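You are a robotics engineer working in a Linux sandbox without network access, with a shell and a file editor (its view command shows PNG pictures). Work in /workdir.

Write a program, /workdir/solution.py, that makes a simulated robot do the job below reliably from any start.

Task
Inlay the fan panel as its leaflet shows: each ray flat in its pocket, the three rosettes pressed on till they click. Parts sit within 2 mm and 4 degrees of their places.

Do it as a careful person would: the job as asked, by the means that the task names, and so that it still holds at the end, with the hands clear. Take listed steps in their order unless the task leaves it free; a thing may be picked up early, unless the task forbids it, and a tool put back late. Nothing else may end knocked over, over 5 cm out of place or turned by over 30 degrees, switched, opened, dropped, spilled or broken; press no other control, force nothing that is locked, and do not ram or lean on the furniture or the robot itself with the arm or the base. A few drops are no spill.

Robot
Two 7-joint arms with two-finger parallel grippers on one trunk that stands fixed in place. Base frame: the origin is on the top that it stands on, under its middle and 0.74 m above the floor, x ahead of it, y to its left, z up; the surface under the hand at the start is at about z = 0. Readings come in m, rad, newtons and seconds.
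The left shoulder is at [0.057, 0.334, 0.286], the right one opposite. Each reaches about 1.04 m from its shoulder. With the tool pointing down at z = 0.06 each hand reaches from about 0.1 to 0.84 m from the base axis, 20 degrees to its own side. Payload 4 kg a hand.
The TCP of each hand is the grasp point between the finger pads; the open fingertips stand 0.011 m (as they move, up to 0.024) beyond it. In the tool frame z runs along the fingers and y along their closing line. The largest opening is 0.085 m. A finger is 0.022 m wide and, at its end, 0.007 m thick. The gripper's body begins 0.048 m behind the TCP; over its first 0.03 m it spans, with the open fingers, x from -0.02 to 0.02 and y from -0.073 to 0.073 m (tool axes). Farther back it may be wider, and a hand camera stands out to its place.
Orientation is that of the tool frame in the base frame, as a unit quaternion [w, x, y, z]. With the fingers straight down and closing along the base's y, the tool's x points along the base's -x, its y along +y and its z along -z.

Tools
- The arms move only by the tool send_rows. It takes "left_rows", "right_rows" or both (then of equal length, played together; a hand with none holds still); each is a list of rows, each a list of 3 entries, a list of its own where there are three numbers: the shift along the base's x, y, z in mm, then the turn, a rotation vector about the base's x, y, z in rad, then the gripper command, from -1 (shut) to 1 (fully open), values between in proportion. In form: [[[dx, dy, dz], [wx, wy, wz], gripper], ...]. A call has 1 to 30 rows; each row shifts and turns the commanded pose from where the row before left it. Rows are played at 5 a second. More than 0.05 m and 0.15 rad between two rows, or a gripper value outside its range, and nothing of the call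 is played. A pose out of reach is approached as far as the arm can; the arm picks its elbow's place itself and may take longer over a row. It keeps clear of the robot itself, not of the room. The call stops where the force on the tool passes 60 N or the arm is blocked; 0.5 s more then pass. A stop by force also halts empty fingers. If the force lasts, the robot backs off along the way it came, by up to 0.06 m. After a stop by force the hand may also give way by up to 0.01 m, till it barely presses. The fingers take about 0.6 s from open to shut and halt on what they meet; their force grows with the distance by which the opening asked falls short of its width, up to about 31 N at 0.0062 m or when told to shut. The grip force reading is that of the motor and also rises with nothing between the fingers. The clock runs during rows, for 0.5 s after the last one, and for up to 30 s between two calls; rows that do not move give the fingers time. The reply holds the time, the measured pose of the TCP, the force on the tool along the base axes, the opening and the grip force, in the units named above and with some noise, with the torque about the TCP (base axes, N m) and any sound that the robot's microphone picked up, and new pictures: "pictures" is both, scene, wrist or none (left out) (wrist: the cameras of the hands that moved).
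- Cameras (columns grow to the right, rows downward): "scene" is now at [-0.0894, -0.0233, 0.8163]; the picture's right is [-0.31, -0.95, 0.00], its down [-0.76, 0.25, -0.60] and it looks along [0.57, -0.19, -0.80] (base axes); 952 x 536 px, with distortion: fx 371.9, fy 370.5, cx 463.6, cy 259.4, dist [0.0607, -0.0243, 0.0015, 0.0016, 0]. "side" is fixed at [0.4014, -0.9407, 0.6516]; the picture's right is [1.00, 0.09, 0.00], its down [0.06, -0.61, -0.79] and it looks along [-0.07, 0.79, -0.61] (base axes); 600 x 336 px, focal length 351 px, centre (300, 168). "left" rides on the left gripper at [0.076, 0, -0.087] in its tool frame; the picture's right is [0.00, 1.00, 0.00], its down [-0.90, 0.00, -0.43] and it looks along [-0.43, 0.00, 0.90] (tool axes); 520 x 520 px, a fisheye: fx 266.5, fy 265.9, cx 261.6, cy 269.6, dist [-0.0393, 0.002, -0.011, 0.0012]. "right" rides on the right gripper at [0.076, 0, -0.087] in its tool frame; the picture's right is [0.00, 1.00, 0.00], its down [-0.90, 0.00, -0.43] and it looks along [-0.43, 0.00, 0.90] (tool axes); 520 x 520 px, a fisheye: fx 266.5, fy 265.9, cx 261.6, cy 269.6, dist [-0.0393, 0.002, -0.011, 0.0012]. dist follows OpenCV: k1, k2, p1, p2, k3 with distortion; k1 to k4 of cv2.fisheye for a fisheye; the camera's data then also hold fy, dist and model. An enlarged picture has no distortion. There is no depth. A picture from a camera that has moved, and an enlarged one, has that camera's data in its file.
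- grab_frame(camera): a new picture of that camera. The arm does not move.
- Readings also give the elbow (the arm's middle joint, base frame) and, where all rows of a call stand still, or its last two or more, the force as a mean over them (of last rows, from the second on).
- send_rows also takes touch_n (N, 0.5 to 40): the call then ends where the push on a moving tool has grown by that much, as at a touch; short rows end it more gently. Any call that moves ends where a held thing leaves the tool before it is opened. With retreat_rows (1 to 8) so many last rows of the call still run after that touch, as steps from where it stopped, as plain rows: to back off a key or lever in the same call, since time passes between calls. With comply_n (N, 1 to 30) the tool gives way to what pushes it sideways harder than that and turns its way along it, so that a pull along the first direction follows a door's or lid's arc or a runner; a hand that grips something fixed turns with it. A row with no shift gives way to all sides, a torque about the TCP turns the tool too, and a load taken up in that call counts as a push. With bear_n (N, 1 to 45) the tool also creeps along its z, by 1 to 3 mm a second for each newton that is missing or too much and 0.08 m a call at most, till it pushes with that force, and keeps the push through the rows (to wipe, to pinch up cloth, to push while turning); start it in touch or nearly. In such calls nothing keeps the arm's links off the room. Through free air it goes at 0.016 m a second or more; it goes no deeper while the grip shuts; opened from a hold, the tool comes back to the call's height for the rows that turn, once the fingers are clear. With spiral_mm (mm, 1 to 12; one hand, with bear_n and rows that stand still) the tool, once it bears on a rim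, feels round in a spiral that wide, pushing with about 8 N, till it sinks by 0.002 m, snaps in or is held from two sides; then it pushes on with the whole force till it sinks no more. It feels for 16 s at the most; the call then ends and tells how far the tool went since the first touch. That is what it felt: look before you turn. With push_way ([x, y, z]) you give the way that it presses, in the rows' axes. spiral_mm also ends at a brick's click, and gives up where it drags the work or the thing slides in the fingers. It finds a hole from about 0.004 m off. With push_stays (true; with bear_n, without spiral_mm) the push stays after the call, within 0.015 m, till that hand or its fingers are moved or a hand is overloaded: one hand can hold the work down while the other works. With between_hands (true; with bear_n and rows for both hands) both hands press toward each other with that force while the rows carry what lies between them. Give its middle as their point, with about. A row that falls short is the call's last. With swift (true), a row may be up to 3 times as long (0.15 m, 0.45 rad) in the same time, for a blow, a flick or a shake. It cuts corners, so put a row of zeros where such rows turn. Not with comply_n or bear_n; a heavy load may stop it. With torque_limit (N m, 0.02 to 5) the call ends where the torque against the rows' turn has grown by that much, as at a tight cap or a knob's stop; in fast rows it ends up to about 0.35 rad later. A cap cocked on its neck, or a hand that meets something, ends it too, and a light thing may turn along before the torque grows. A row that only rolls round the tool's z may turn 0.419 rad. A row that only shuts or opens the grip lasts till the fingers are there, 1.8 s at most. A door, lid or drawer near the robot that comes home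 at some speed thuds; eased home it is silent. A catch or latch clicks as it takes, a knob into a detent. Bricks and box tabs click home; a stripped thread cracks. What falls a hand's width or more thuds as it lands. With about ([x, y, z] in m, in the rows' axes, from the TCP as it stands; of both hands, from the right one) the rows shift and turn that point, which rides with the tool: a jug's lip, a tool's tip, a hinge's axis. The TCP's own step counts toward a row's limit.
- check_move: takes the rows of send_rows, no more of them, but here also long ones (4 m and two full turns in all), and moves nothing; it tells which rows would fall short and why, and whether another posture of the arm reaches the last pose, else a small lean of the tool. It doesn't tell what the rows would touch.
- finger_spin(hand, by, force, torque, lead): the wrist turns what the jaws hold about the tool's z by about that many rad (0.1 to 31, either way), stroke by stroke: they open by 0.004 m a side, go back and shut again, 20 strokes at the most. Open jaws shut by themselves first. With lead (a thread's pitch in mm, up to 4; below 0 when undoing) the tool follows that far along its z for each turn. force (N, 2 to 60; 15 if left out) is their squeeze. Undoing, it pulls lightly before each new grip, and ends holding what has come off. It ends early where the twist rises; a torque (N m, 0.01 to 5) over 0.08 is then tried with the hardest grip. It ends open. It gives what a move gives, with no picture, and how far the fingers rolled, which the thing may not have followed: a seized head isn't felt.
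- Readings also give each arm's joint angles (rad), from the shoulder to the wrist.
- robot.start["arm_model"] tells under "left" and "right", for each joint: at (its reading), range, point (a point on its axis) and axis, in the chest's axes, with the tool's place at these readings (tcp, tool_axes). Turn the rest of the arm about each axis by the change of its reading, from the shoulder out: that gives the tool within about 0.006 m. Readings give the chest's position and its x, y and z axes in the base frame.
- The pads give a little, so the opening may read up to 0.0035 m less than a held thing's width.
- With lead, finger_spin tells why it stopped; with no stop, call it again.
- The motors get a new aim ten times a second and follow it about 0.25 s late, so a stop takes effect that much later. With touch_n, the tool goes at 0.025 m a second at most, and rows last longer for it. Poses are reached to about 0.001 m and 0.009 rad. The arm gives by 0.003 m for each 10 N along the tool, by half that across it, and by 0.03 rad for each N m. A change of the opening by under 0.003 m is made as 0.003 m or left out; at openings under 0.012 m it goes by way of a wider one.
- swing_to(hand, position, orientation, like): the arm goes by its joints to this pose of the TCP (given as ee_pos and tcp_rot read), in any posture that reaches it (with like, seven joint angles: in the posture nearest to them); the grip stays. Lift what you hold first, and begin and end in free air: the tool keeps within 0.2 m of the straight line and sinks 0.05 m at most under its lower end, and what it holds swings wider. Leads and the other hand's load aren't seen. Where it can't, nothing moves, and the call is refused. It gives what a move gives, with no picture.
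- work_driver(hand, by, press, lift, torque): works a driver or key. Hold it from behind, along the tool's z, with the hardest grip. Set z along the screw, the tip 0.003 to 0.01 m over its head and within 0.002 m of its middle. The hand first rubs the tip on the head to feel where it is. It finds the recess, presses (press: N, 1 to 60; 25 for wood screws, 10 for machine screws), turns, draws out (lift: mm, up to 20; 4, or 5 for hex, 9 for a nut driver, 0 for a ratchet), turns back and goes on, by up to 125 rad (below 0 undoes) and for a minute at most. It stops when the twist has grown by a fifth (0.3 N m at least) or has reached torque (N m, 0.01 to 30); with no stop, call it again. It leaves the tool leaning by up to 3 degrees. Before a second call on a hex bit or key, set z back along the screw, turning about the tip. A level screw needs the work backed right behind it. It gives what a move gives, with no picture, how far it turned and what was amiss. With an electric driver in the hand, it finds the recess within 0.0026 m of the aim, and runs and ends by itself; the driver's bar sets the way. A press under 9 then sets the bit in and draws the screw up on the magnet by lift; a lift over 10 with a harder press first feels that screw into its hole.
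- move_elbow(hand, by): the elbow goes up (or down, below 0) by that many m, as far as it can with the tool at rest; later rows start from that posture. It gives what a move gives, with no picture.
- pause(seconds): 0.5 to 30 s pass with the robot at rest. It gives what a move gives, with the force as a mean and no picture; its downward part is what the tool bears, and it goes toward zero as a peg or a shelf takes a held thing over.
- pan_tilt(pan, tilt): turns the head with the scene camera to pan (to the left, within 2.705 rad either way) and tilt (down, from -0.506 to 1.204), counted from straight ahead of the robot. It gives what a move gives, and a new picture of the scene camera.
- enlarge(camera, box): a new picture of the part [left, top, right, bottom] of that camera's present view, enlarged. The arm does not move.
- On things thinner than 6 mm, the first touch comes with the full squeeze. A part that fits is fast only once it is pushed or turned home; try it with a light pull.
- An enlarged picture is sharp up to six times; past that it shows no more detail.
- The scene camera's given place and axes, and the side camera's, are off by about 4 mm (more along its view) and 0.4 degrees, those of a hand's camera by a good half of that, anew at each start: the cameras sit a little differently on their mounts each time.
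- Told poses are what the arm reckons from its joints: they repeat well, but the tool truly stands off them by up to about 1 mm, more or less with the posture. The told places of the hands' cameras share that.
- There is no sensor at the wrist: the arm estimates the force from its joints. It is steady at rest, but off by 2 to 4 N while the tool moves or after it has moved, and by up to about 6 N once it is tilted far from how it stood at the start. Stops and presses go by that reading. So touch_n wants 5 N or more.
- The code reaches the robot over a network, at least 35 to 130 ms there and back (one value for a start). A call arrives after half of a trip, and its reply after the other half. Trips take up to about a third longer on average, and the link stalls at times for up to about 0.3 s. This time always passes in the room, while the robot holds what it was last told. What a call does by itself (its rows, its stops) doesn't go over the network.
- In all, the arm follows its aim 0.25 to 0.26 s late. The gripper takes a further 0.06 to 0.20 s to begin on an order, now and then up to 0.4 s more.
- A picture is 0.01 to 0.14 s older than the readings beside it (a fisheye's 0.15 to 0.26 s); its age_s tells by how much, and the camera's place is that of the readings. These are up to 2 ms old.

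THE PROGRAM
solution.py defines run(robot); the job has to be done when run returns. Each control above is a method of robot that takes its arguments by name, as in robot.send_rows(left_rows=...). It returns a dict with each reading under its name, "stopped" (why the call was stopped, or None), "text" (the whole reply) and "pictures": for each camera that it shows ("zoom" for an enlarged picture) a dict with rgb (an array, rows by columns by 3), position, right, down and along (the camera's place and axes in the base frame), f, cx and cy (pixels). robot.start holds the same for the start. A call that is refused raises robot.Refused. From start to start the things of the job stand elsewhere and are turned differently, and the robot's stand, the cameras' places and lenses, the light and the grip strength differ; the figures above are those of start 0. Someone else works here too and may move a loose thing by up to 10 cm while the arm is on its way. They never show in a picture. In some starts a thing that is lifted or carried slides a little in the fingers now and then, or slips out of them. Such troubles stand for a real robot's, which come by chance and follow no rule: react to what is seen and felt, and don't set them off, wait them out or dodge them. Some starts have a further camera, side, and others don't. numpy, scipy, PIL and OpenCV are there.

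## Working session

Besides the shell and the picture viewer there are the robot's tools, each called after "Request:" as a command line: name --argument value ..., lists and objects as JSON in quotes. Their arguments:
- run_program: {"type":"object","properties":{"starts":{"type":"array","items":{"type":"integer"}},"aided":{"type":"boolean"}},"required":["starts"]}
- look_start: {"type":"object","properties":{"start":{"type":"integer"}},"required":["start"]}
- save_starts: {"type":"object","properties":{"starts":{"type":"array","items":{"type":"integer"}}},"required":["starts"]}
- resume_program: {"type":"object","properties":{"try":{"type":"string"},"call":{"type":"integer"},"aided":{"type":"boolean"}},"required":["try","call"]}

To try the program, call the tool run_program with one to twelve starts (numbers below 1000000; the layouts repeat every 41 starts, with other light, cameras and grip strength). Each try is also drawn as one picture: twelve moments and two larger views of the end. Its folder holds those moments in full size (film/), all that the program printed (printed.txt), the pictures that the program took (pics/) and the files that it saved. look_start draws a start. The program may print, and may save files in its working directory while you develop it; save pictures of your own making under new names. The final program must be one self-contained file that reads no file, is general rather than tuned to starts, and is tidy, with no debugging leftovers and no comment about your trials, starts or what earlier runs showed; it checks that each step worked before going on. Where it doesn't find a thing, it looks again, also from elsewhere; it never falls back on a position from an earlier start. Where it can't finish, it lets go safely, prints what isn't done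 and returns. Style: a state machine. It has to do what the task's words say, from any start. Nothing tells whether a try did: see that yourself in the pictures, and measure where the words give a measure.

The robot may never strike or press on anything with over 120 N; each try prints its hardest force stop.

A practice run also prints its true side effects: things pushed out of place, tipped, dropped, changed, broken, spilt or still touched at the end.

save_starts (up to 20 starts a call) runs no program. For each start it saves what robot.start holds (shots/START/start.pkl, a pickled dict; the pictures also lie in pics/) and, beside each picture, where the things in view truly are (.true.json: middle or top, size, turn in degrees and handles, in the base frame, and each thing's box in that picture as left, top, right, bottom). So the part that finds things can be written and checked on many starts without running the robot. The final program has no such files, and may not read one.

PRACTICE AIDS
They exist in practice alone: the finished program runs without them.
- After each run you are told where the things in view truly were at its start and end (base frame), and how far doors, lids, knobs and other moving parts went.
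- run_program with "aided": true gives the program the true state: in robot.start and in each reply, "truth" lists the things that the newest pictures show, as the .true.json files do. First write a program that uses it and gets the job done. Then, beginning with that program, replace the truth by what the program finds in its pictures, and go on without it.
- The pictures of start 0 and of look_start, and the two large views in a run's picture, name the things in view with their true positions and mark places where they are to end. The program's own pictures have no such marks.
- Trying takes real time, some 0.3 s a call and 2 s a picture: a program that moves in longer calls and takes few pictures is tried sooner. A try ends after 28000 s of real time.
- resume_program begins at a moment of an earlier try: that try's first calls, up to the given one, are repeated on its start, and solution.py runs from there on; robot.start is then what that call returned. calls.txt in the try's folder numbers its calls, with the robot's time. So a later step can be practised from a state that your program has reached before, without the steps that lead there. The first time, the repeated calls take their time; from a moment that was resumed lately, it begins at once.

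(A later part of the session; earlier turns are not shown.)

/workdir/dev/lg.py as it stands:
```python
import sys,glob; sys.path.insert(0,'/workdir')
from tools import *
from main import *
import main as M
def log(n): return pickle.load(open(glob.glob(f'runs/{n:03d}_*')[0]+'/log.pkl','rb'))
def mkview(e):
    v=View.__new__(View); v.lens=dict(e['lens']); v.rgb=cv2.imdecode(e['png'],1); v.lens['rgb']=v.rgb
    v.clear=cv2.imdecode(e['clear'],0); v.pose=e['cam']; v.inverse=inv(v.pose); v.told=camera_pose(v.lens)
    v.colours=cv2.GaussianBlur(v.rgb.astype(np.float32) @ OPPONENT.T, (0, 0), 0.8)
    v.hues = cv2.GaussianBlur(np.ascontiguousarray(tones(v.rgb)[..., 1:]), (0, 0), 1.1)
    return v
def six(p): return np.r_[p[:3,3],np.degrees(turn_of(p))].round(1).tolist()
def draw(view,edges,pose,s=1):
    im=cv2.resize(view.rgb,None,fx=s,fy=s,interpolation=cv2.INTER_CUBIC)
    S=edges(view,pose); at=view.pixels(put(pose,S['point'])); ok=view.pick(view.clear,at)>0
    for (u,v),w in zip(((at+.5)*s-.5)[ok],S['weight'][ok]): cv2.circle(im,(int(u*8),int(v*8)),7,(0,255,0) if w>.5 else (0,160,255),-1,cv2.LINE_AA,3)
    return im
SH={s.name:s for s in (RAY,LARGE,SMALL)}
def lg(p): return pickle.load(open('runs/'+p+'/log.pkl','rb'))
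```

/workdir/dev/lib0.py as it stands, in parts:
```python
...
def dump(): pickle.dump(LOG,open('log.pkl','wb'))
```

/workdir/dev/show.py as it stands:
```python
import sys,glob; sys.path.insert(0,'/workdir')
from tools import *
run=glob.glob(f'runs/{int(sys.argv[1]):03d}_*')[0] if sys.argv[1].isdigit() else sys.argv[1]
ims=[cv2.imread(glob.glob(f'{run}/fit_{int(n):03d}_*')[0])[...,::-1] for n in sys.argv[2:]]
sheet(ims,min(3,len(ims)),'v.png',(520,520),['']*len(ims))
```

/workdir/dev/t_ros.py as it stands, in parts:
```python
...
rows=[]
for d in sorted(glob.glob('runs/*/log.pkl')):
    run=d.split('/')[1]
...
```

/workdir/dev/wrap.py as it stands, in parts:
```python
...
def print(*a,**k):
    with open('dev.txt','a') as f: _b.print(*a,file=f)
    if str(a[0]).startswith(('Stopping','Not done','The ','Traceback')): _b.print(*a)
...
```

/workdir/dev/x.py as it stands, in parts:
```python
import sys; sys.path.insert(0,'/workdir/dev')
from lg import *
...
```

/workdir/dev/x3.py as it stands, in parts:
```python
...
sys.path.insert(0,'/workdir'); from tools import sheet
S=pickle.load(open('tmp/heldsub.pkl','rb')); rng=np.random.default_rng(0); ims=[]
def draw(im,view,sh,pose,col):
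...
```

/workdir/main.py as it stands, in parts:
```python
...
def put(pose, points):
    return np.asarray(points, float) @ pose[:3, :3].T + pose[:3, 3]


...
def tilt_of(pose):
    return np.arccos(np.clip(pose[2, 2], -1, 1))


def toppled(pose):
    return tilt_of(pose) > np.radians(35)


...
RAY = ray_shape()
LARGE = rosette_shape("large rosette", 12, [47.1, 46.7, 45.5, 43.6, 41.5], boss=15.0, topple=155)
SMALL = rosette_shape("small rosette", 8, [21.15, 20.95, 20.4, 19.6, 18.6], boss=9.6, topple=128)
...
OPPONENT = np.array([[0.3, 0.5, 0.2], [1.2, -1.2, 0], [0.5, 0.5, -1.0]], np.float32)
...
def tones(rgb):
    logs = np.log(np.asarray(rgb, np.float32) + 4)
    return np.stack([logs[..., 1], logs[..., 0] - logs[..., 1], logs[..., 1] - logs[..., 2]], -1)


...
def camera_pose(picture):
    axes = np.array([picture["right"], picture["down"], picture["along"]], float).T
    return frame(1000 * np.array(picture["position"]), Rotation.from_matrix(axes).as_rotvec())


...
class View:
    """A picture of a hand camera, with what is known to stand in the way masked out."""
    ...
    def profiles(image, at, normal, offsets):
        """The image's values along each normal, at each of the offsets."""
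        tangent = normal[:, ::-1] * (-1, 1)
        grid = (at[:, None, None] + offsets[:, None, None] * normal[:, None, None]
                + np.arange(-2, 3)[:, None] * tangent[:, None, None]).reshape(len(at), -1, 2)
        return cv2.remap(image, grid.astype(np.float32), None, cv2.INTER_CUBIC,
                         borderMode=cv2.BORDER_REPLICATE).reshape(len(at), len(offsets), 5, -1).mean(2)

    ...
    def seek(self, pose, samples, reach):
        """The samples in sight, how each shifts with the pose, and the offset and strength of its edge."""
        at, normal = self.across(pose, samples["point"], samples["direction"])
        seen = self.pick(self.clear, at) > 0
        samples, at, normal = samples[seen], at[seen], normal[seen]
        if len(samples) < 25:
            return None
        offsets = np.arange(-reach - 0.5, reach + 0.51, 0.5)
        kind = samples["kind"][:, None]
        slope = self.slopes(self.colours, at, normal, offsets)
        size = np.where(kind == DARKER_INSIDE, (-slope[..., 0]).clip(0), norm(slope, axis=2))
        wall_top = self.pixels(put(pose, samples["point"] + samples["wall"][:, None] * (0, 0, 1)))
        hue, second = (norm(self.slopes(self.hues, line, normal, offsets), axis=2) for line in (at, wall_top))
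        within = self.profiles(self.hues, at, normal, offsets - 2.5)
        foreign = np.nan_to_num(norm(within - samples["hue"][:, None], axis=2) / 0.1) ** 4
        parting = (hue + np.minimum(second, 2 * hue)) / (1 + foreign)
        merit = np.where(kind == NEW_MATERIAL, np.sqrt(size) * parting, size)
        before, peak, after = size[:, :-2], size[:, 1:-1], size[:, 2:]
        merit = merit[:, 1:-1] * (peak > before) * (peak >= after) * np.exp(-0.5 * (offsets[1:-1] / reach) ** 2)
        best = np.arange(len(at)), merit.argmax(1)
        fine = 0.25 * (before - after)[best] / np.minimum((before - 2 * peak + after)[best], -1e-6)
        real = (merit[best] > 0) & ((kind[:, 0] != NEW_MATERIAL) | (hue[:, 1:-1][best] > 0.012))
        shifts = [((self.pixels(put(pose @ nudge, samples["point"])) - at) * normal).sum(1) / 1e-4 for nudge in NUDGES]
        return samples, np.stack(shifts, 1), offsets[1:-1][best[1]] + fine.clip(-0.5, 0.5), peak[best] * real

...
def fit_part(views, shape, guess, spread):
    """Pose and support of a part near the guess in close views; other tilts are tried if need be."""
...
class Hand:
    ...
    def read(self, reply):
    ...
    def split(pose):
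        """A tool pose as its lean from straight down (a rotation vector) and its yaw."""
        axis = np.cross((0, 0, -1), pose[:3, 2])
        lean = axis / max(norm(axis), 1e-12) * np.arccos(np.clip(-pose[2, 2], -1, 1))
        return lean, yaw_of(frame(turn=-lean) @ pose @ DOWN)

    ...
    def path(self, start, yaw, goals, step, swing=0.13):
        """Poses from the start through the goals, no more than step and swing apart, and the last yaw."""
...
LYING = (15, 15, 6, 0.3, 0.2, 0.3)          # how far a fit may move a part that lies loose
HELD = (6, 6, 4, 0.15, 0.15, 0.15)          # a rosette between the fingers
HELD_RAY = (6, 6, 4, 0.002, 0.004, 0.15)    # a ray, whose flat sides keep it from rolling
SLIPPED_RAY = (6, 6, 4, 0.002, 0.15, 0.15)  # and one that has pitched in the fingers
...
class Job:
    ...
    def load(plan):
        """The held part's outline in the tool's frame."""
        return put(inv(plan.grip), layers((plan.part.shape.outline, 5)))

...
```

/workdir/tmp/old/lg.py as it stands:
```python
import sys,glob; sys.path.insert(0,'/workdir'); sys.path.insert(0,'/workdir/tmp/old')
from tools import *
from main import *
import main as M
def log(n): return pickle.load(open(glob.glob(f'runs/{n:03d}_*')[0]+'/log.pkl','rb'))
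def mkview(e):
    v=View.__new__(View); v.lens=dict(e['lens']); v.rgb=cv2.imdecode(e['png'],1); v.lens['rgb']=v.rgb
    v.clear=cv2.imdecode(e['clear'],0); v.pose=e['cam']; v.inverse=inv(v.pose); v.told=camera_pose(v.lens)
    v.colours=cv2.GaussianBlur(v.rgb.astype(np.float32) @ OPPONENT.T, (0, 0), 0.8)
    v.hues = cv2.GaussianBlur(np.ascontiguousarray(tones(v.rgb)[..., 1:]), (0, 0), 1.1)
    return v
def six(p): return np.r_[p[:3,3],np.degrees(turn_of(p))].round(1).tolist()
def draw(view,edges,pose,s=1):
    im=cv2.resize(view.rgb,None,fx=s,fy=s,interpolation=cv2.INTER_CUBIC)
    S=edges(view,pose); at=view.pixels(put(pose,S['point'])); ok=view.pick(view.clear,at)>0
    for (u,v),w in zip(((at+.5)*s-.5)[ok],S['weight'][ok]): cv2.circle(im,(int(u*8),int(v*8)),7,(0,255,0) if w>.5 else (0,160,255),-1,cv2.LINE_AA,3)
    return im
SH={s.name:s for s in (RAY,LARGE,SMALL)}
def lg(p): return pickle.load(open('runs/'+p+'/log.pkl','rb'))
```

```bash
cd /workdir; awk '/c22[0-9]\] approach/{p=1} p&&/c25[0-9]\] carry/{exit} p' runs/039_start14/dev.txt | cut -c1-420 | grep -v "tone\|move True"; echo ......;  awk '/c3[23][0-9]\] carry/{p=1} p&&/press_on/{exit} p' runs/039_start14/dev.txt | cut -c1-220 | grep -v "tone\|move True"
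```

```text
[314 c225] approach left lime ray in pocket 4 cost 19 from [ 245. -383.    8.] lean 3
        truth-est [-0.1  2.4  4.7] yaw 90.0 tilt 0
    #73 ray sup 0.90 moved [-0.5, 1.6, -2.6, 8.4, -12.5, 4.0] at [ 243.1 -383.5    5.2] yaw 92.8 tilt 13.9 w 37.8
        truth-est [ 1.1 -0.2  3.6] yaw 90.0 tilt 0
    #74 ray sup 0.94 moved [1.2, -0.6, 0.6, -8.8, 8.0, -3.1] at [ 243.7 -382.4    5.9] yaw 90.4 tilt 2.3 w 37.8
[325 c231] grasp 
    send l {'touch_n': 8} -> None [ 244.1 -366.4   43. ] F [-1.   1.4  1.9] {}
        truth-est [0.6 0.6 2. ] yaw 88.0 tilt 0
    #75 ray sup 0.88 moved [-0.0, 1.5, -0.0, -0.0, 0.1, -2.1] at [ 242.2 -383.2    7.5] yaw 88.3 tilt 2.0 w 19.1
[330 c235] carry 
    send l {} -> None [ 243.9 -365.2   71.4] F [ 0.   1.  -0.2] {}
      ['left hand out of reach, approached as far as the arm can: row 2 (row 2: joint 4 at its end (1 is at the shoulder); short by 0.028 m and 0.0 rad)', "left joints allow a turn about the tool's z of: [2.793, -3.316]"]
      move False [-117.8 -235.1  -27.1] [  1.6  -1.1 107.3] ('to', array([ 362., -130.,   99.]), [1.304, 1.431, -0.347, 0.038, 0.344, 1.705, 0.243])
        truth-est [0.9 0.4 0.9] yaw 88.0 tilt 0
    #76 ray sup 0.88 moved [-0.0, 0.3, 0.2, -0.0, 0.2, -0.1] at [ 241.9 -382.2   34.6] yaw 88.3 tilt 1.5 w 19.1
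[332 c237] put_back 
    send l {} -> None [ 243.3 -362.6  103.8] F [-0.5  1.4 -0.8] {}
      ['left hand out of reach, approached as far as the arm can: row 4 (row 4: joint 4 at its end (1 is at the shoulder); short by 0.012 m and 0.0 rad)', "left joints allow a turn about the tool's z of: [2.793, -3.316]"]
      move False [ -0.6   2.6 -57. ] [-0.4 -0.1 -0.2] ('to', array([ 244., -365.,  161.]), [1.306, 1.386, -0.307, 0.038, 0.304, 1.742, 0.244])
    send l {} -> None [ 242.2 -360.3  129. ] F [0.4 2.  0. ] {}
      ['left hand out of reach, approached as far as the arm can: row 2 (row 2: joint 4 at its end (1 is at the shoulder); short by 0.032 m and 0.052 rad)', "left joints allow a turn about the tool's z of: [2.793, -3.316]"]
      move False [ -3.    5.5 -32. ] [-1.4 -0.5 -2.1] ('to', array([ 245., -366.,  161.]), [1.307, 1.349, -0.251, 0.04, 0.248, 1.77, 0.244])
    send l {'touch_n': 6} -> stopped in row 24 (left hand): the force on the tool changed by as much as was asked; the commanded pose now l [ 242.6 -360.6   44.8] F [0.2 1.4 0.9] {}
      move False [ 0.4 -0.3  8.2] [-0.1  0.1 -0.2] ('to', array([ 242., -360.,   37.]), [1.271, 1.33, -0.26, 0.367, 0.25, 1.475, 0.199])
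    send l {'touch_n': 6} -> stopped in row 3 (left hand): the force on the tool changed by as much as was asked; the commanded pose now li [ 242.5 -360.3   44.8] F [0.  1.2 1.2] {}
      move False [0.3 0.  8.2] [-0.1  0.1 -0.2] ('to', array([ 242., -360.,   37.]), [1.269, 1.328, -0.258, 0.368, 0.248, 1.473, 0.199])
    #77 parts []
[349 c245] choose 
[349 c246] approach left lime ray in pocket 4 cost 37 from [ 241. -378.    8.] lean 14
        truth-est [0.8 0.2 1.2] yaw 88.0 tilt 0
    #78 ray sup 1.00 moved [0.7, 0.5, 0.1, 0.0, 0.3, 0.1] at [ 240.1 -377.1    8.3] yaw 88.3 tilt 0.5 w 37.8
        truth-est [0.4 0.  0.3] yaw 88.0 tilt 0
    #79 ray sup 0.99 moved [0.1, -0.3, 0.9, 0.2, 0.4, 0.0] at [ 240.4 -377.1    9.2] yaw 88.4 tilt 0.7 w 37.8
[354 c251] grasp 
    send l {'touch_n': 8} -> None [ 241.9 -353.2   47.3] F [-0.1  1.8  0.7] {}
        truth-est [ 0.7 -0.9  0.4] yaw 88.0 tilt 0
    #80 ray sup 0.99 moved [0.4, 0.7, 0.1, -0.0, -0.1, 0.2] at [ 240.1 -377.1    9.1] yaw 88.4 tilt 0.8 w 19.5
......
[479 c333] carry 
        truth-est [ 0.2 -1.2 -2. ] yaw -89.0 tilt 6
    #121 small rosette sup 0.75 moved [-0.1, -0.1, 0.7, 0.7, 1.2, -0.2] at [ 226.5 -249.9   62.5] yaw 45.7 tilt 1.8 w 18.3
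[484 c335] align 
    #122 panel sup 0.62 [249.4, -90.8, -0.0, 0.0, 0.0, -88.9]
[484 c336] refind_panel 
    #123 find panel [250.4, -91.1, 0.3, 0.1, 0.7, -88.7]
[486 c338] carry 
        truth-est [-0.  -1.6 -2.8] yaw -88.0 tilt 8
    #124 small rosette sup 0.69 moved [0.3, -0.3, -0.4, -0.6, 0.2, 0.2] at [ 228.  -249.4   61.3] yaw 46.6 tilt 0.1 w 18.3
[488 c340] align 
    #125 panel sup 0.88 [249.2, -91.5, -0.0, 0.0, 0.0, -88.7]
        truth-est [-0.7 -1.  -2. ] yaw -89.0 tilt 8
    #126 small rosette sup 0.83 moved [-0.1, 0.4, -0.2, 1.5, -0.5, -0.2] at [ 225.5 -249.8   40.5] yaw 46.0 tilt 1.5 w 18.3
    #127 panel sup 0.92 [248.9, -91.7, -0.0, 0.0, 0.0, -88.7]
```

```bash
cd /workdir; awk '/c291\] approach/{p=1} p&&/c296\]/{exit} p' runs/039_start16/dev.txt | cut -c1-200; echo ....; awk '/c321\] approach/{p=1} p&&/c343\]/{exit} p' runs/039_start16/dev.txt | cut -c1-200; echo ...; awk '/c386\] approach/{p=1} p&&/press_on/{exit} p' runs/039_start16/dev.txt | cut -c1-200
```

```text
[387 c291] approach left left small rosette cost 21 from [344. 261.   6.] lean 1
        truth-est [ 1.  -3.6 -1. ] yaw -90.0 tilt 0
    #94 small rosette sup 0.53 moved [0.5, 0.9, 3.6, -6.1, 4.5, 0.4] at [343.9 262.    9.6] yaw 44.9 tilt 7.7 w 36.7
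        truth-est [ 1.  -3.6 -1. ] yaw -90.0 tilt 0
    #95 small rosette sup 0.53 moved [0.4, 0.9, 4.0, -5.3, 5.6, 0.5] at [343.9 262.    9.6] yaw 44.9 tilt 7.7 w 36.7
    #96 small rosette sup 0.26 moved [4.3, -16.5, 8.0, 21.2, 1.0, -1.2] at [340.3 271.1   7.1] yaw 46.3 tilt 149.2 w 36.7
    #97 small rosette sup 0.35 moved [11.6, -4.3, 13.7, 30.2, 27.3, -0.7] at [342.1 266.2   7.7] yaw 133.9 tilt 168.5 w 36.7
    #98 small rosette sup 0.43 moved [9.3, 0.2, 15.1, -31.4, 5.2, 14.2] at [344.2 261.3   8.4] yaw -151.6 tilt 122.6 w 36.7
    #99 small rosette sup 0.44 moved [6.4, 6.4, 14.5, 6.9, -1.2, -2.9] at [344.3 260.9   9. ] yaw -28.6 tilt 122.1 w 36.7
    #100 small rosette sup 0.51 moved [0.9, 4.2, 12.7, -57.2, -5.2, 2.0] at [343.9 262.7  13.9] yaw 44.9 tilt 172.6 w 36.7
    #101 small rosette sup 0.38 moved [-3.4, 9.7, 13.9, -27.7, -36.8, 0.4] at [345.1 265.5   9.2] yaw 137.0 tilt 171.4 w 36.7
    #102 small rosette sup 0.25 moved [-26.8, 10.1, 8.1, 10.1, -16.7, -2.4] at [348.7 279.6  -1.1] yaw -130.7 tilt 143.9 w 36.7
    #103 small rosette sup 0.27 moved [-23.8, -25.8, 3.9, 2.4, -3.2, -5.6] at [345.8 285.7  -5. ] yaw -29.5 tilt 132.0 w 36.7
[391 c293] look_around 
    #104 parts [('ws', 344, 261, 0.99), ('ws', 253, 261, 0.98)]
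[403 c295] choose 
....
[475 c321] approach left left small rosette cost 21 from [343. 261.   4.] lean 4
        truth-est [ 1.1 -4.8  1. ] yaw -90.0 tilt 0
    #160 small rosette sup 0.45 moved [0.5, 2.6, 2.9, -9.6, -0.7, -1.2] at [343.9 263.7   7.5] yaw -0.4 tilt 5.2 w 37.2
        truth-est [ 1.1 -4.8  1. ] yaw -90.0 tilt 0
    #161 small rosette sup 0.46 moved [0.5, 2.9, 4.7, -5.2, 0.2, -1.2] at [343.9 263.7   7.5] yaw -0.4 tilt 5.2 w 37.2
    #162 small rosette sup 0.18 moved [-2.0, -10.7, 2.2, 5.1, 16.6, -9.6] at [341.3 271.7  12.5] yaw 19.7 tilt 132.5 w 37.2
    #163 small rosette sup 0.26 moved [29.2, -10.7, 5.8, 21.8, 8.0, 0.9] at [339.1 283.3  -3.5] yaw 81.2 tilt 148.1 w 37.2
    #164 small rosette sup 0.41 moved [6.6, 5.4, 11.9, 6.7, 46.5, -0.0] at [342.7 266.2   9.8] yaw 178.3 tilt 172.0 w 37.2
    #165 small rosette sup 0.92 moved [1.6, 2.1, 11.0, -36.7, 36.7, 0.9] at [343.9 261.8  13.5] yaw -89.9 tilt 179.6 w 37.2
    #166 small rosette sup 0.38 moved [0.1, 6.3, 12.4, 16.3, -3.5, 2.1] at [343.5 260.6   9.7] yaw 2.8 tilt 111.6 w 37.2
    #167 small rosette sup 0.40 moved [-4.5, 5.6, 14.2, -24.6, 27.4, -16.2] at [343.5 261.9   8. ] yaw 78.9 tilt 113.6 w 37.2
    #168 small rosette sup 0.37 moved [-10.8, 7.7, 13.3, 2.1, -43.4, 0.3] at [345.5 268.5   5.6] yaw -178.7 tilt 171.2 w 37.2
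    #169 small rosette sup 0.28 moved [-12.5, -6.4, 7.4, 21.5, -24.5, -1.1] at [346.3 269.9   7.2] yaw -87.5 tilt 160.4 w 37.2
      tone walnut [-1.16  0.04 -0.29]
      move False [-0.3 -4.4  9.5] [ 3.   0.9 -0.8] ('to', array([313., 327.,  35.]), [-1.492, 1.227, -0.668, 2.281, -0.339, 0.525, 0.923])
[498 c330] choose 
[498 c331] approach left right small rosette cost 46 from [344. 262.  13.] lean 66
      move False [ 1.1 -3.   8.9] [ 3.1  0.6 -0.5] ('to', array([323., 330.,  34.]), [-0.85, 1.044, 0.035, 2.135, -0.864, 1.1, -1.682])
[514 c335] choose 
[514 c338] approach left right small rosette cost 85 from [344. 262.  13.] lean 65
      move False [-1.6 -2.8  9.2] [ 3.   0.7 -0.6] ('to', array([313., 327.,  35.]), [-1.604, 1.325, -0.819, 2.279, 0.012, 0.494, 0.557])
[527 c342] choose 
...
[602 c386] approach left right small rosette cost 85 from [344. 262.  13.] lean 65
      move False [-1.  -2.8  8.5] [ 3.1  0.9 -0.4] ('to', array([313., 327.,  35.]), [-1.599, 1.321, -0.815, 2.279, 0.002, 0.492, 0.564])
[614 c390] choose 
[614 c390] survey leaflet [ 531.795 -140.005    0.   ]
    #187 parts []
    #188 parts []
    #189 parts [('ws', 344, 261, 0.99)]
    #190 parts [('ws', 343, 262, 0.97)]
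[631 c402] choose 
[631 c403] approach left right small rosette cost 22 from [344. 261.   6.] lean 11
        truth-est [ 0.5 -1.3 -0.4] yaw -90.0 tilt 0
    #191 small rosette sup 0.91 moved [0.3, -0.2, 2.8, -0.4, -1.3, -0.2] at [344.5 261.4   8.9] yaw 45.0 tilt 0.4 w 38.0
      tone walnut [-0.83  0.04 -0.27]
[634 c406] grasp 
    send l {'touch_n': 8} -> None [347.3 265.3  43.2] F [ 2.8  0.4 -1.2] {}
        truth-est [-0.6 -2.2 -1.3] yaw -90.0 tilt 1
    #192 small rosette sup 0.70 moved [-0.9, 0.4, 2.0, -0.1, 7.8, -0.2] at [343.6 262.1  10.9] yaw 45.0 tilt 7.3 w 18.5
[639 c410] carry 
        truth-est [-1.5 -0.7 -2.1] yaw -135.0 tilt 8
    #193 small rosette sup 0.65 moved [-0.4, -0.6, 0.3, 0.3, 0.9, -0.3] at [ 220.4 -304.3   62.6] yaw -0.1 tilt 0.6 w 18.5
[644 c412] align 
    #194 panel sup 1.00 [246.5, -146.0, 0.0, 0.0, 0.0, -89.7]
        truth-est [-1.7  0.5 -2. ] yaw -135.0 tilt 8
    #195 small rosette sup 0.73 moved [0.4, -0.2, -0.4, 0.5, -0.5, 0.3] at [ 220.8 -304.4   40.5] yaw 0.2 tilt 0.5 w 18.5
    #196 panel sup 1.00 [246.6, -146.4, -0.0, 0.0, 0.0, -89.7]
```

```bash
cd /workdir; python3 dev/show.py runs/039_start16 94 160 165 191 192 193; python3 - <<'E'
import cv2,glob,numpy as np
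a=cv2.imread('/workdir/v.png'); b=[cv2.resize(cv2.imread(glob.glob(f'/workdir/runs/039_start14/fit_{n:03d}*')[0]),(520,520)) for n in (73,121,122)]
cv2.imwrite('/workdir/v.png',np.vstack([a,np.hstack(b)]))
E
```

```text
(no output)
```

View /workdir/v.png

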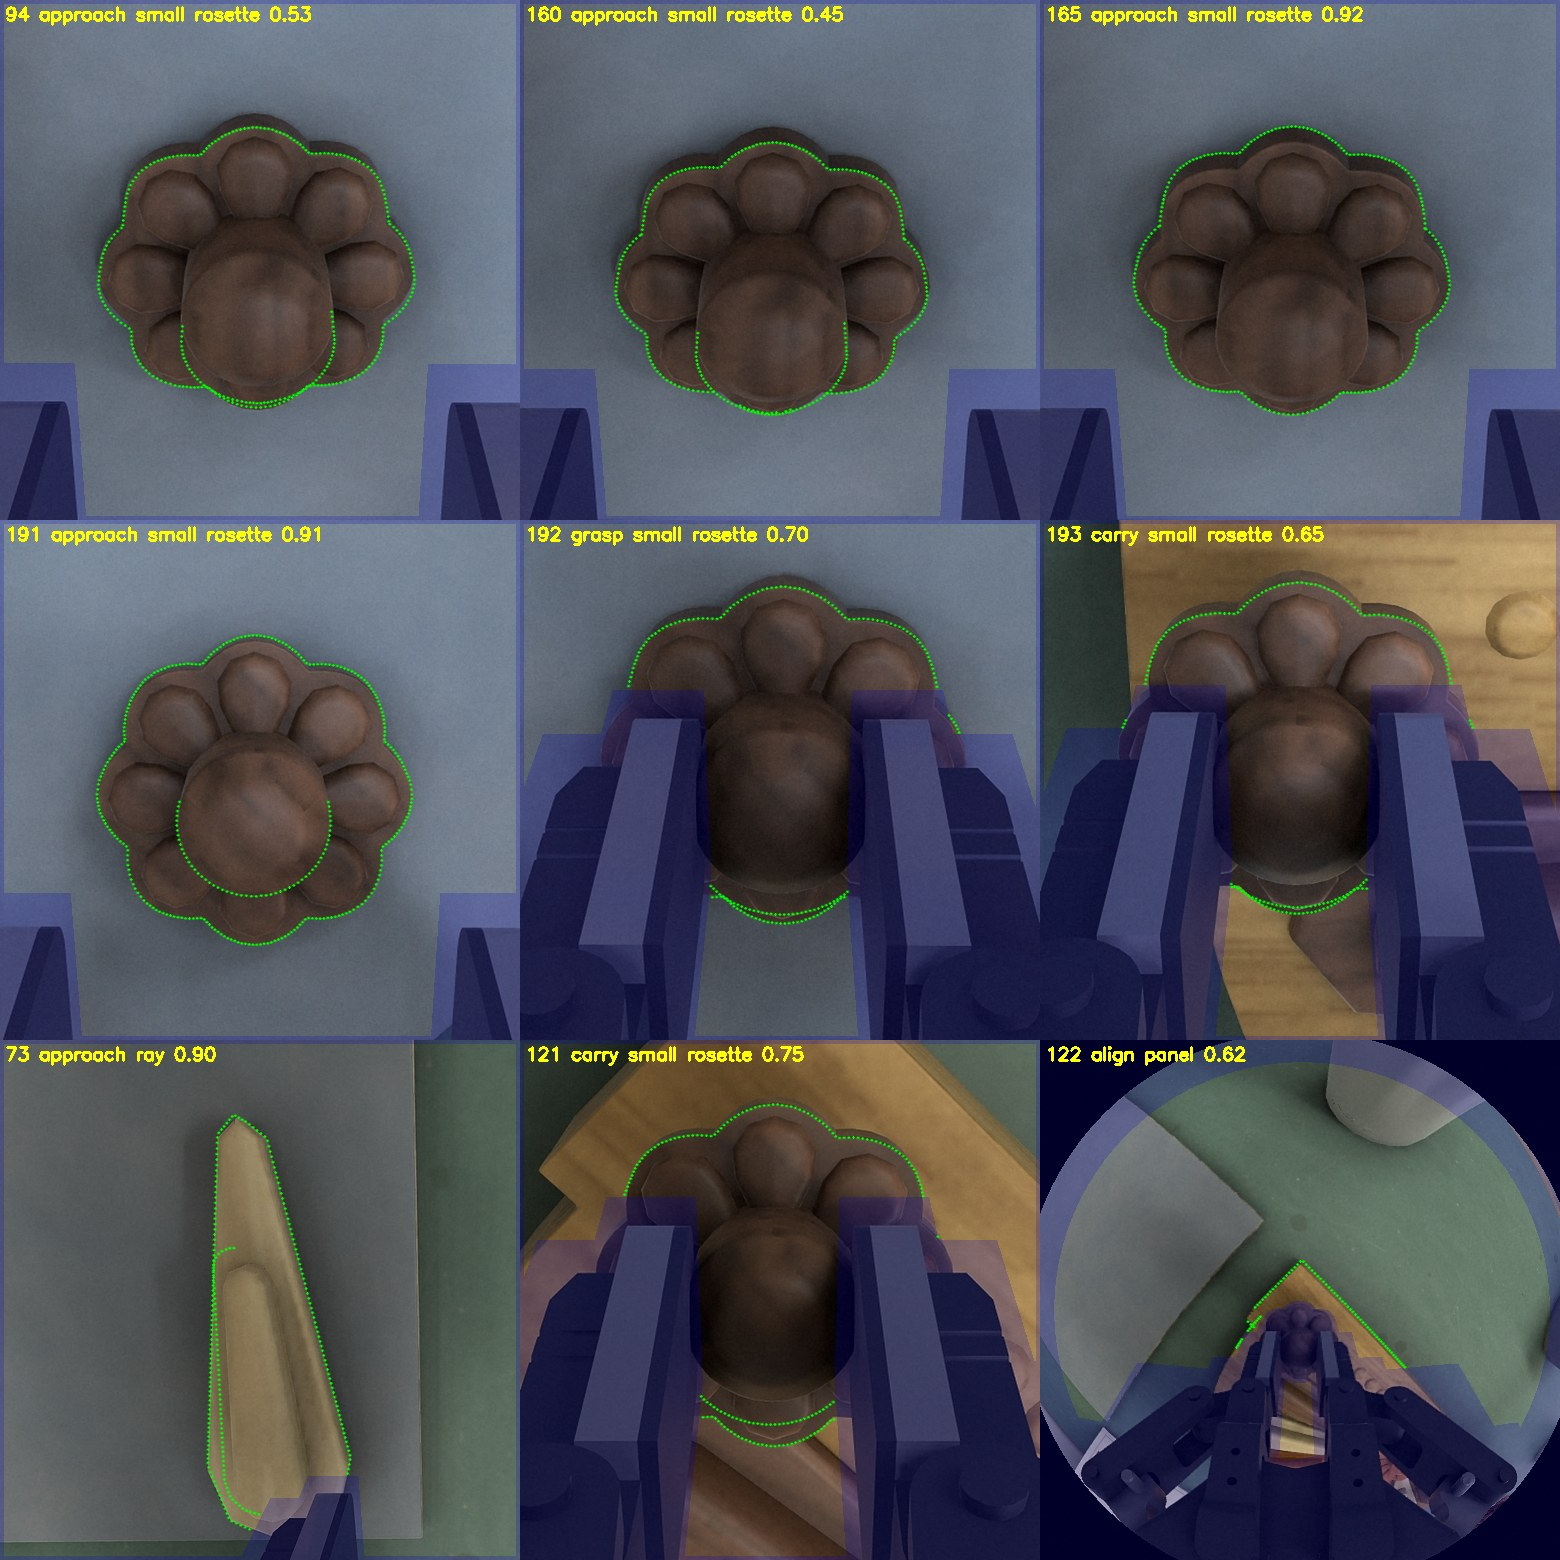

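```bash
cd /workdir; cat > dev/mkset.py <<'E'
import sys,glob; sys.path.insert(0,'/workdir/dev')
from lg import *
out=[]; seen=set(); rng=np.random.default_rng(0)
for d in sorted(glob.glob('runs/*/log.pkl')):
    run=d.split('/')[1]
    if run[:3] not in sys.argv[1:]: continue
    for n,e in enumerate(pickle.load(open(d,'rb'))):
        if e.get('kind') not in SH or not e['hand']['truth']: continue
        sh=SH[e['kind']]
        if e['state']=='approach' and sh is RAY: continue
        key=(run,e['hand']['pose'].tobytes())
        if key in seen: continue
        seen.add(key)
        tr=[t for t in e['hand']['truth'] if sh.name in t['name'] and 'board' not in t['name'] and norm(1000*np.array(t['centre'])-put(e['guess'],(0,0,11.5)))<16]
        if not tr or e['hand']['opening']<8 or toppled(e['guess']): continue
        c=1000*np.array(tr[0]['centre']); dd=c-put(e['pose'],(0,0,11.5))
        e=dict(e,run=run,n=n,true=c,tilt=tr[0]['tilt'],wood=tr[0]['name']); e['good']=norm(dd[:2])<2.2 and abs(dd[2])<2 and e['support']>0.85
        e['hand']=dict(e['hand'],truth=None)
        if not e['good'] or rng.random()<(0.4 if 'lime' in e['wood'] or 'small' in e['wood'] else 0.15): out.append(e)
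print(len(out),sum(e['good'] for e in out)); pickle.dump(out,open('tmp/heldsub.pkl','wb'))
E
python3 dev/mkset.py 024 026 037 039; rm tmp/held.pkl tmp/var_*
cat > dev/t_var.py <<'E'
import sys; sys.path.insert(0,'/workdir')
import pickle, numpy as np, cv2, time
cv2.setNumThreads(1)
var=sys.argv[1]; src=open('main.py').read()
A='''        within = self.profiles(self.hues, at, normal, offsets - 2.5)
        foreign = np.nan_to_num(norm(within - samples["hue"][:, None], axis=2) / 0.1) ** 4
'''
assert A in src
D=lambda line:f'norm(self.profiles(self.hues, {line}, normal, offsets - 2.5) - samples["hue"][:, None], axis=2)'
B={'none':'0','now':D('at'),'top':D('wall_top'),'min':f'np.minimum({D("at")},{D("wall_top")})','nowall':D('at')+'*(norm(wall_top-at,axis=1,keepdims=True)<3)',
   'nowall2':D('at')+'*(((at-wall_top)*normal).sum(1,keepdims=True)<2)'}[var]
exec(src.replace(A,f'        foreign = np.nan_to_num({B} / {sys.argv[2]}) ** 4\n'))
def mkview(e):
    v=View.__new__(View); v.lens=dict(e['lens']); v.rgb=cv2.imdecode(e['png'],1); v.lens['rgb']=v.rgb
    v.clear=cv2.imdecode(e['clear'],0); v.pose=e['cam']; v.inverse=inv(v.pose); v.told=camera_pose(v.lens)
    v.colours=cv2.GaussianBlur(v.rgb.astype(np.float32) @ OPPONENT.T, (0, 0), 0.8)
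    v.hues = cv2.GaussianBlur(np.ascontiguousarray(tones(v.rgb)[..., 1:]), (0, 0), 1.1)
    return v
SH={s.name:s for s in (RAY,LARGE,SMALL)}
def held(view,shape,g,state):
    pose, support = fit_part([view], shape, g, LYING if state=='approach' else HELD_RAY if shape is RAY else HELD)
    if shape is RAY and support < 0.8:
        slipped = fit_part([view], shape, g, SLIPPED_RAY)
        if slipped[1] > support + 0.1: pose, support = slipped
    return pose,support
S=pickle.load(open('tmp/heldsub.pkl','rb')); R=[]; t0=time.time()
for e in S:
    p,s=held(mkview(e),SH[e['kind']],e['guess'],e['state']); d=e['true']-put(p,(0,0,11.5))
    R.append([norm(d[:2]),abs(d[2]),abs(np.degrees(tilt_of(p))-e['tilt']),s])
R=np.array(R); pickle.dump(R,open(f'tmp/var_{"_".join(sys.argv[1:])}.pkl','wb'))
lim=np.where(['start20' in e['run'] for e in S],5,3); bad=(R[:,0]>lim)|(R[:,1]>3)|(R[:,2]>4)|(R[:,3]<0.55)
W=np.array([e['wood'] for e in S])
print(sys.argv[1:],*[f'{w}: {bad[W==w].sum()}/{(W==w).sum()} sup {R[W==w,3].mean():.3f};' for w in sorted(set(W))],'t %.0f'%(time.time()-t0))
E
export OMP_NUM_THREADS=1 OPENBLAS_NUM_THREADS=1; (python3 dev/t_var.py none 1; python3 dev/t_var.py top 0.1 ) & (python3 dev/t_var.py now 0.1; python3 dev/t_var.py nowall2 0.1); wait
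```

```text
428 161
['none', '1'] cherry ray: 1/32 sup 0.910; large rosette: 0/22 sup 0.974; lime ray: 24/134 sup 0.932; small rosette: 11/144 sup 0.849; walnut ray: 18/96 sup 0.861; t 128
['now', '0.1'] cherry ray: 0/32 sup 0.909; large rosette: 0/22 sup 0.953; lime ray: 6/134 sup 0.959; small rosette: 41/144 sup 0.761; walnut ray: 17/96 sup 0.850; t 173
['top', '0.1'] cherry ray: 0/32 sup 0.917; large rosette: 0/22 sup 0.958; lime ray: 6/134 sup 0.960; small rosette: 11/144 sup 0.845; walnut ray: 17/96 sup 0.858; t 141
['nowall2', '0.1'] cherry ray: 0/32 sup 0.912; large rosette: 0/22 sup 0.956; lime ray: 6/134 sup 0.959; small rosette: 9/144 sup 0.846; walnut ray: 17/96 sup 0.857; t 136
```

```bash
cd /workdir; cat > dev/x2.py <<'E'
import pickle,sys,numpy as np
S=pickle.load(open('tmp/heldsub.pkl','rb')); Rs=[pickle.load(open(f'tmp/var_{a}.pkl','rb')) for a in sys.argv[1:]]
for i,e in enumerate(S):
    r=Rs[-1][i]; lim=5 if 'start20' in e['run'] else 3
    if r[0]>lim or r[1]>3 or r[2]>4 or r[3]<0.55: print(i,e['run'],e['n'],e['state'],e['wood'][:8],'tilt',e['tilt'],*[' | %.1f %.1f %.1f %.2f'%tuple(R[i]) for R in Rs])
E
python3 dev/x2.py none_1 nowall2_0.1 top_0.1
```

```text
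29 024_start20 51 align walnut r tilt 5  | 1.2 1.8 4.8 0.84  | 1.2 1.9 4.8 0.83  | 1.2 1.9 4.8 0.82
56 024_start4 13 grasp walnut r tilt 0  | 1.0 0.6 6.3 0.80  | 1.0 0.6 6.4 0.81  | 1.0 0.6 6.3 0.80
57 024_start4 14 carry walnut r tilt 6  | 0.6 0.2 5.8 0.68  | 0.6 0.2 5.8 0.68  | 0.2 0.3 5.7 0.70
58 024_start4 16 align walnut r tilt 6  | 0.4 0.9 5.9 0.77  | 0.4 0.9 5.9 0.75  | 0.4 0.9 5.9 0.75
90 026_start1 67 grasp lime ray tilt 0  | 1.8 0.5 11.1 0.78  | 1.8 0.4 10.9 0.79  | 1.8 0.5 11.0 0.79
91 026_start1 69 carry lime ray tilt 11  | 2.6 0.3 10.5 0.75  | 2.6 0.3 10.5 0.75  | 2.6 0.3 10.5 0.75
92 026_start1 72 align lime ray tilt 11  | 2.7 0.5 10.7 0.77  | 2.7 0.5 10.7 0.77  | 2.7 0.5 10.7 0.77
120 026_start20 97 grasp small ro tilt 1  | 0.6 2.3 4.8 0.86  | 0.6 2.3 4.8 0.85  | 0.7 2.7 5.6 0.89
184 037_start10 101 align lime ray tilt 3  | 7.9 10.4 2.9 0.70  | 0.7 3.7 3.0 0.89  | 0.7 3.7 3.0 0.89
185 037_start10 104 carry lime ray tilt 3  | 5.4 8.1 2.8 0.80  | 0.8 3.6 2.8 0.95  | 0.8 3.6 2.8 0.95
186 037_start10 106 align lime ray tilt 4  | 6.3 5.0 1.0 0.86  | 0.1 4.0 3.8 0.89  | 0.1 4.0 3.8 0.89
188 037_start11 26 grasp walnut r tilt 0  | 1.4 2.4 11.4 0.65  | 2.4 1.4 11.3 0.55  | 2.3 1.9 11.3 0.55
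189 037_start11 28 carry walnut r tilt 9  | 0.9 1.7 8.5 0.81  | 0.9 1.9 8.8 0.79  | 0.9 1.9 8.8 0.79
190 037_start11 30 align walnut r tilt 9  | 1.1 6.4 4.5 0.83  | 1.3 1.1 8.3 0.83  | 1.3 1.1 8.3 0.83
191 037_start11 33 carry walnut r tilt 9  | 1.1 6.5 1.7 0.77  | 0.9 1.7 7.0 0.82  | 0.9 1.7 7.0 0.82
192 037_start11 36 align walnut r tilt 10  | 1.0 4.6 9.8 0.85  | 0.9 4.5 9.8 0.85  | 1.0 4.6 9.8 0.84
246 037_start13 16 grasp walnut r tilt 0  | 2.3 0.8 7.4 0.91  | 2.3 0.8 7.4 0.91  | 2.3 0.8 7.4 0.91
247 037_start13 17 carry walnut r tilt 7  | 1.9 0.1 6.8 0.77  | 1.9 0.1 6.8 0.77  | 1.9 0.1 6.8 0.77
296 039_start10 13 grasp walnut r tilt 0  | 0.6 0.5 5.0 0.88  | 1.0 1.1 5.0 0.89  | 1.0 1.1 5.0 0.89
297 039_start10 14 carry walnut r tilt 5  | 0.3 1.3 4.8 0.81  | 0.3 1.5 4.8 0.81  | 0.3 1.5 4.8 0.81
298 039_start10 16 align walnut r tilt 5  | 0.4 2.9 4.6 0.76  | 0.5 3.3 0.5 0.87  | 0.5 3.3 0.5 0.87
311 039_start10 124 align small ro tilt 7  | 1.8 2.9 5.7 0.63  | 1.7 3.0 5.8 0.61  | 1.9 2.5 5.4 0.63
314 039_start10 138 approach small ro tilt 0  | 1.5 0.9 0.2 0.93  | 1.5 0.9 0.2 0.91  | 4.9 0.2 14.1 0.36
318 039_start10 162 align small ro tilt 7  | 2.4 1.8 4.7 0.67  | 2.4 1.8 4.7 0.67  | 2.1 2.7 4.5 0.67
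321 039_start11 29 grasp walnut r tilt 0  | 2.2 0.8 5.3 0.86  | 2.2 1.0 5.4 0.86  | 2.2 1.0 5.4 0.86
322 039_start11 30 carry walnut r tilt 6  | 1.1 1.6 5.8 0.81  | 1.1 1.7 5.9 0.81  | 1.1 1.7 5.9 0.81
323 039_start11 32 align walnut r tilt 6  | 1.5 1.8 5.8 0.89  | 1.5 1.7 5.8 0.86  | 1.5 1.7 5.8 0.86
336 039_start11 122 align small ro tilt 8  | 1.3 1.8 7.6 0.64  | 1.5 0.2 2.9 0.64  | 1.3 1.8 7.6 0.67
351 039_start14 126 align small ro tilt 8  | 1.2 1.9 6.4 0.82  | 1.2 1.9 6.4 0.82  | 1.2 1.9 6.4 0.83
370 039_start15 110 grasp small ro tilt 0  | 0.4 0.2 0.5 0.92  | 0.4 0.2 0.6 0.92  | 2.0 1.6 6.6 0.65
400 039_start16 183 align small ro tilt 10  | 2.7 3.1 7.2 0.67  | 2.7 3.1 7.1 0.69  | 2.7 3.0 7.3 0.70
404 039_start16 193 carry small ro tilt 8  | 1.6 2.0 7.1 0.63  | 1.5 1.9 6.1 0.67  | 1.6 2.0 7.2 0.63
405 039_start16 195 align small ro tilt 8  | 1.8 2.2 6.8 0.68  | 1.8 2.1 7.2 0.69  | 1.8 2.0 7.3 0.68
423 039_start17 99 align small ro tilt 6  | 3.0 1.2 4.1 0.65  | 2.9 1.2 4.3 0.63  | 2.9 1.2 4.3 0.64
```

```bash
cd /workdir; f(){ awk -v n=$2 '/\] approach/{buf=""} {buf=buf"\n"$0} $1=="#"n{print buf; exit}' runs/$1/dev.txt | grep -v "tone\|send" | sed 's/  */ /g' | cut -c1-150; }; f 024_start4 13; f 037_start13 16; f 039_start10 13; f 039_start11 29; f 026_start1 67
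```

```text
[55] approach left walnut ray in pocket 1 cost 16 from [425. 340. 9.] lean 0
 truth-est [-0.9 -1.3 3.1] yaw -90.0 tilt 0
 #11 ray sup 0.98 moved [-1.5, 0.6, -2.5, -0.7, 0.0, -0.1] at [425.8 341.3 6.4] yaw -90.0 tilt 0.7 w 38.4
 truth-est [-0.4 -0.5 0.1] yaw -90.0 tilt 0
 #12 ray sup 0.84 moved [0.9, -1.7, 3.0, -5.5, -0.6, 0.1] at [424.1 340.4 9.4] yaw -89.9 tilt 6.3 w 38.4
[60] grasp 
 truth-est [-0.7 -0.8 0.6] yaw -90.0 tilt 0
 #13 ray sup 0.82 moved [-0.5, 0.6, -0.4, 0.0, 0.3, -0.0] at [424.4 340.7 9. ] yaw -90.0 tilt 6.3 w 20.1

[58 c30] approach right walnut ray in pocket 1 cost 9 from [477. 191. 9.] lean 2
 truth-est [-3. 1.1 4.8] yaw -90.0 tilt 0
 #11 ray sup 0.85 moved [2.9, 1.1, -3.9, -3.0, -5.4, -2.1] at [477.8 187.9 4.7] yaw -92.1 tilt 4.9 w 38.4
 truth-est [-2. 2.3 -0. ] yaw -90.0 tilt 0
 #12 ray sup 0.84 moved [0.8, -2.3, 4.8, -6.4, 4.5, 2.3] at [475.6 187.6 9.6] yaw -90.1 tilt 7.2 w 38.4
 truth-est [-1.3 1.5 0.6] yaw -90.0 tilt 0
 #13 ray sup 0.82 moved [0.2, -1.8, 9.3, -0.9, -0.2, 1.9] at [476.1 188.4 8.9] yaw -90.1 tilt 0.9 w 38.4
 truth-est [-1.1 1.5 11.7] yaw -90.0 tilt 0
 #14 ray sup 0.80 moved [0.1, 3.8, 6.0, 42.7, 0.9, -1.8] at [476.4 188.5 20.8] yaw -90.1 tilt 178.7 w 38.4
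 truth-est [-3.6 2.4 10.5] yaw -90.0 tilt 0
 #15 ray sup 0.66 moved [1.1, 0.1, 1.9, -19.6, -0.9, -0.8] at [473.8 187.6 21. ] yaw -90.9 tilt 155.6 w 38.4
[67 c35] grasp 
 truth-est [-1.2 1.9 0.8] yaw -89.0 tilt 0
 #16 ray sup 0.91 moved [-0.8, 1.1, -1.9, 0.0, -0.1, 1.6] at [476.8 189. 8.8] yaw -88.6 tilt 7.4 w 20.1

[69 c32] approach left walnut ray in pocket 1 cost 15 from [498. 307. 8.] lean 0
 truth-est [ 0.4 -2.2 4.2] yaw 114.0 tilt 0
 #11 ray sup 0.88 moved [4.0, -2.6, -2.9, 0.4, -1.1, 0.5] at [498.4 311.3 5.3] yaw 114.3 tilt 1.0 w 38.4
 truth-est [ 0.5 -0.6 1.2] yaw 114.0 tilt 0
 #12 ray sup 0.91 moved [-1.3, 1.7, 3.1, 4.3, -0.3, -0.1] at [497.5 309.3 8.3] yaw 114.2 tilt 5.1 w 38.4
[74 c37] grasp 
 truth-est [1. 0.1 1.1] yaw 114.0 tilt 0
 #13 ray sup 0.89 moved [-0.5, 0.6, -1.3, -0.0, -0.1, -0.8] at [497. 308.8 7.4] yaw 113.4 tilt 5.0 w 20.0

[113 c58] approach right walnut ray in pocket 5 cost 7 from [ 408. -301. 9.] lean 0
 truth-est [-0.5 -1.9 5.9] yaw 137.0 tilt 0
 #21 ray sup 0.84 moved [1.8, -0.7, -5.3, 9.9, -9.6, 3.4] at [ 406.7 -299.4 3.9] yaw 139.3 tilt 14.0 w 38.3
 truth-est [-0.5 -1.9 6. ] yaw 137.0 tilt 0
 #22 ray sup 0.85 moved [1.8, -0.7, -5.2, 10.3, -9.6, 3.4] at [ 406.8 -299.4 3.9] yaw 139.3 tilt 14.1 w 38.3
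 #23 ray sup 0.87 moved [1.1, -10.8, 16.6, 6.6, 4.6, 1.9] at [ 405.7 -301.5 12.5] yaw 138.3 tilt 142.3 w 38.3
 #24 ray sup 0.87 moved [1.1, 13.4, 16.6, -40.2, 1.4, -1.1] at [ 409.1 -297.8 10.6] yaw 137.1 tilt 175.8 w 38.3
 truth-est [ 2.6 -1.4 0. ] yaw 137.0 tilt 0
 #25 ray sup 0.84 moved [1.1, 2.5, 5.2, -4.8, 9.2, -4.0] at [ 405.7 -300.4 9.5] yaw 136.5 tilt 5.5 w 38.3
 truth-est [ 2.7 -1.1 1.1] yaw 137.0 tilt 0
 #26 ray sup 0.83 moved [1.4, 2.0, 15.1, -0.5, -0.3, -2.4] at [ 406.3 -299.8 8.4] yaw 136.8 tilt 0.6 w 38.3
 truth-est [ 2.9 -1.6 11.7] yaw 137.0 tilt 0
 #27 ray sup 0.85 moved [2.0, 5.2, -1.3, 40.6, -1.9, 2.0] at [ 405.5 -299.8 20.7] yaw 136.7 tilt 176.4 w 38.3
 truth-est [ 2.6 -0.7 11.8] yaw 137.0 tilt 0
 #28 ray sup 0.84 moved [0.9, -8.5, 1.9, -43.2, 1.3, 2.3] at [ 406.6 -300.2 20.7] yaw 136.7 tilt 179.1 w 38.3
[121 c63] grasp 
 truth-est [ 1.9 -1.1 1. ] yaw 136.0 tilt 0
 #29 ray sup 0.86 moved [-0.8, 0.1, -1.0, -0.0, -0.3, -0.1] at [ 406.3 -300.6 8.6] yaw 136.4 tilt 5.4 w 20.0

[270 c213] approach right lime ray in pocket 4 cost 41 from [ 393. -484. 7.] lean 2
 truth-est [-0.3 1.4 -0.2] yaw 85.0 tilt 0
 #65 ray sup 1.00 moved [0.2, -1.4, 3.0, -1.5, -0.1, 0.1] at [ 394.3 -483.4 9.7] yaw 85.4 tilt 0.3 w 38.1
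 truth-est [-1.5 1.6 0.2] yaw 85.0 tilt 0
 #66 ray sup 0.84 moved [0.0, 0.9, -0.2, 10.9, -0.8, -0.2] at [ 393.3 -483.3 9.5] yaw 85.1 tilt 11.1 w 38.1
[273 c218] grasp 
 truth-est [-1.8 0.4 -0.5] yaw 83.0 tilt 0
 #67 ray sup 0.78 moved [0.5, -1.6, -2.1, 0.1, -0.2, -2.0] at [ 395.6 -483.2 9.2] yaw 83.2 tilt 11.1 w 20.0
```

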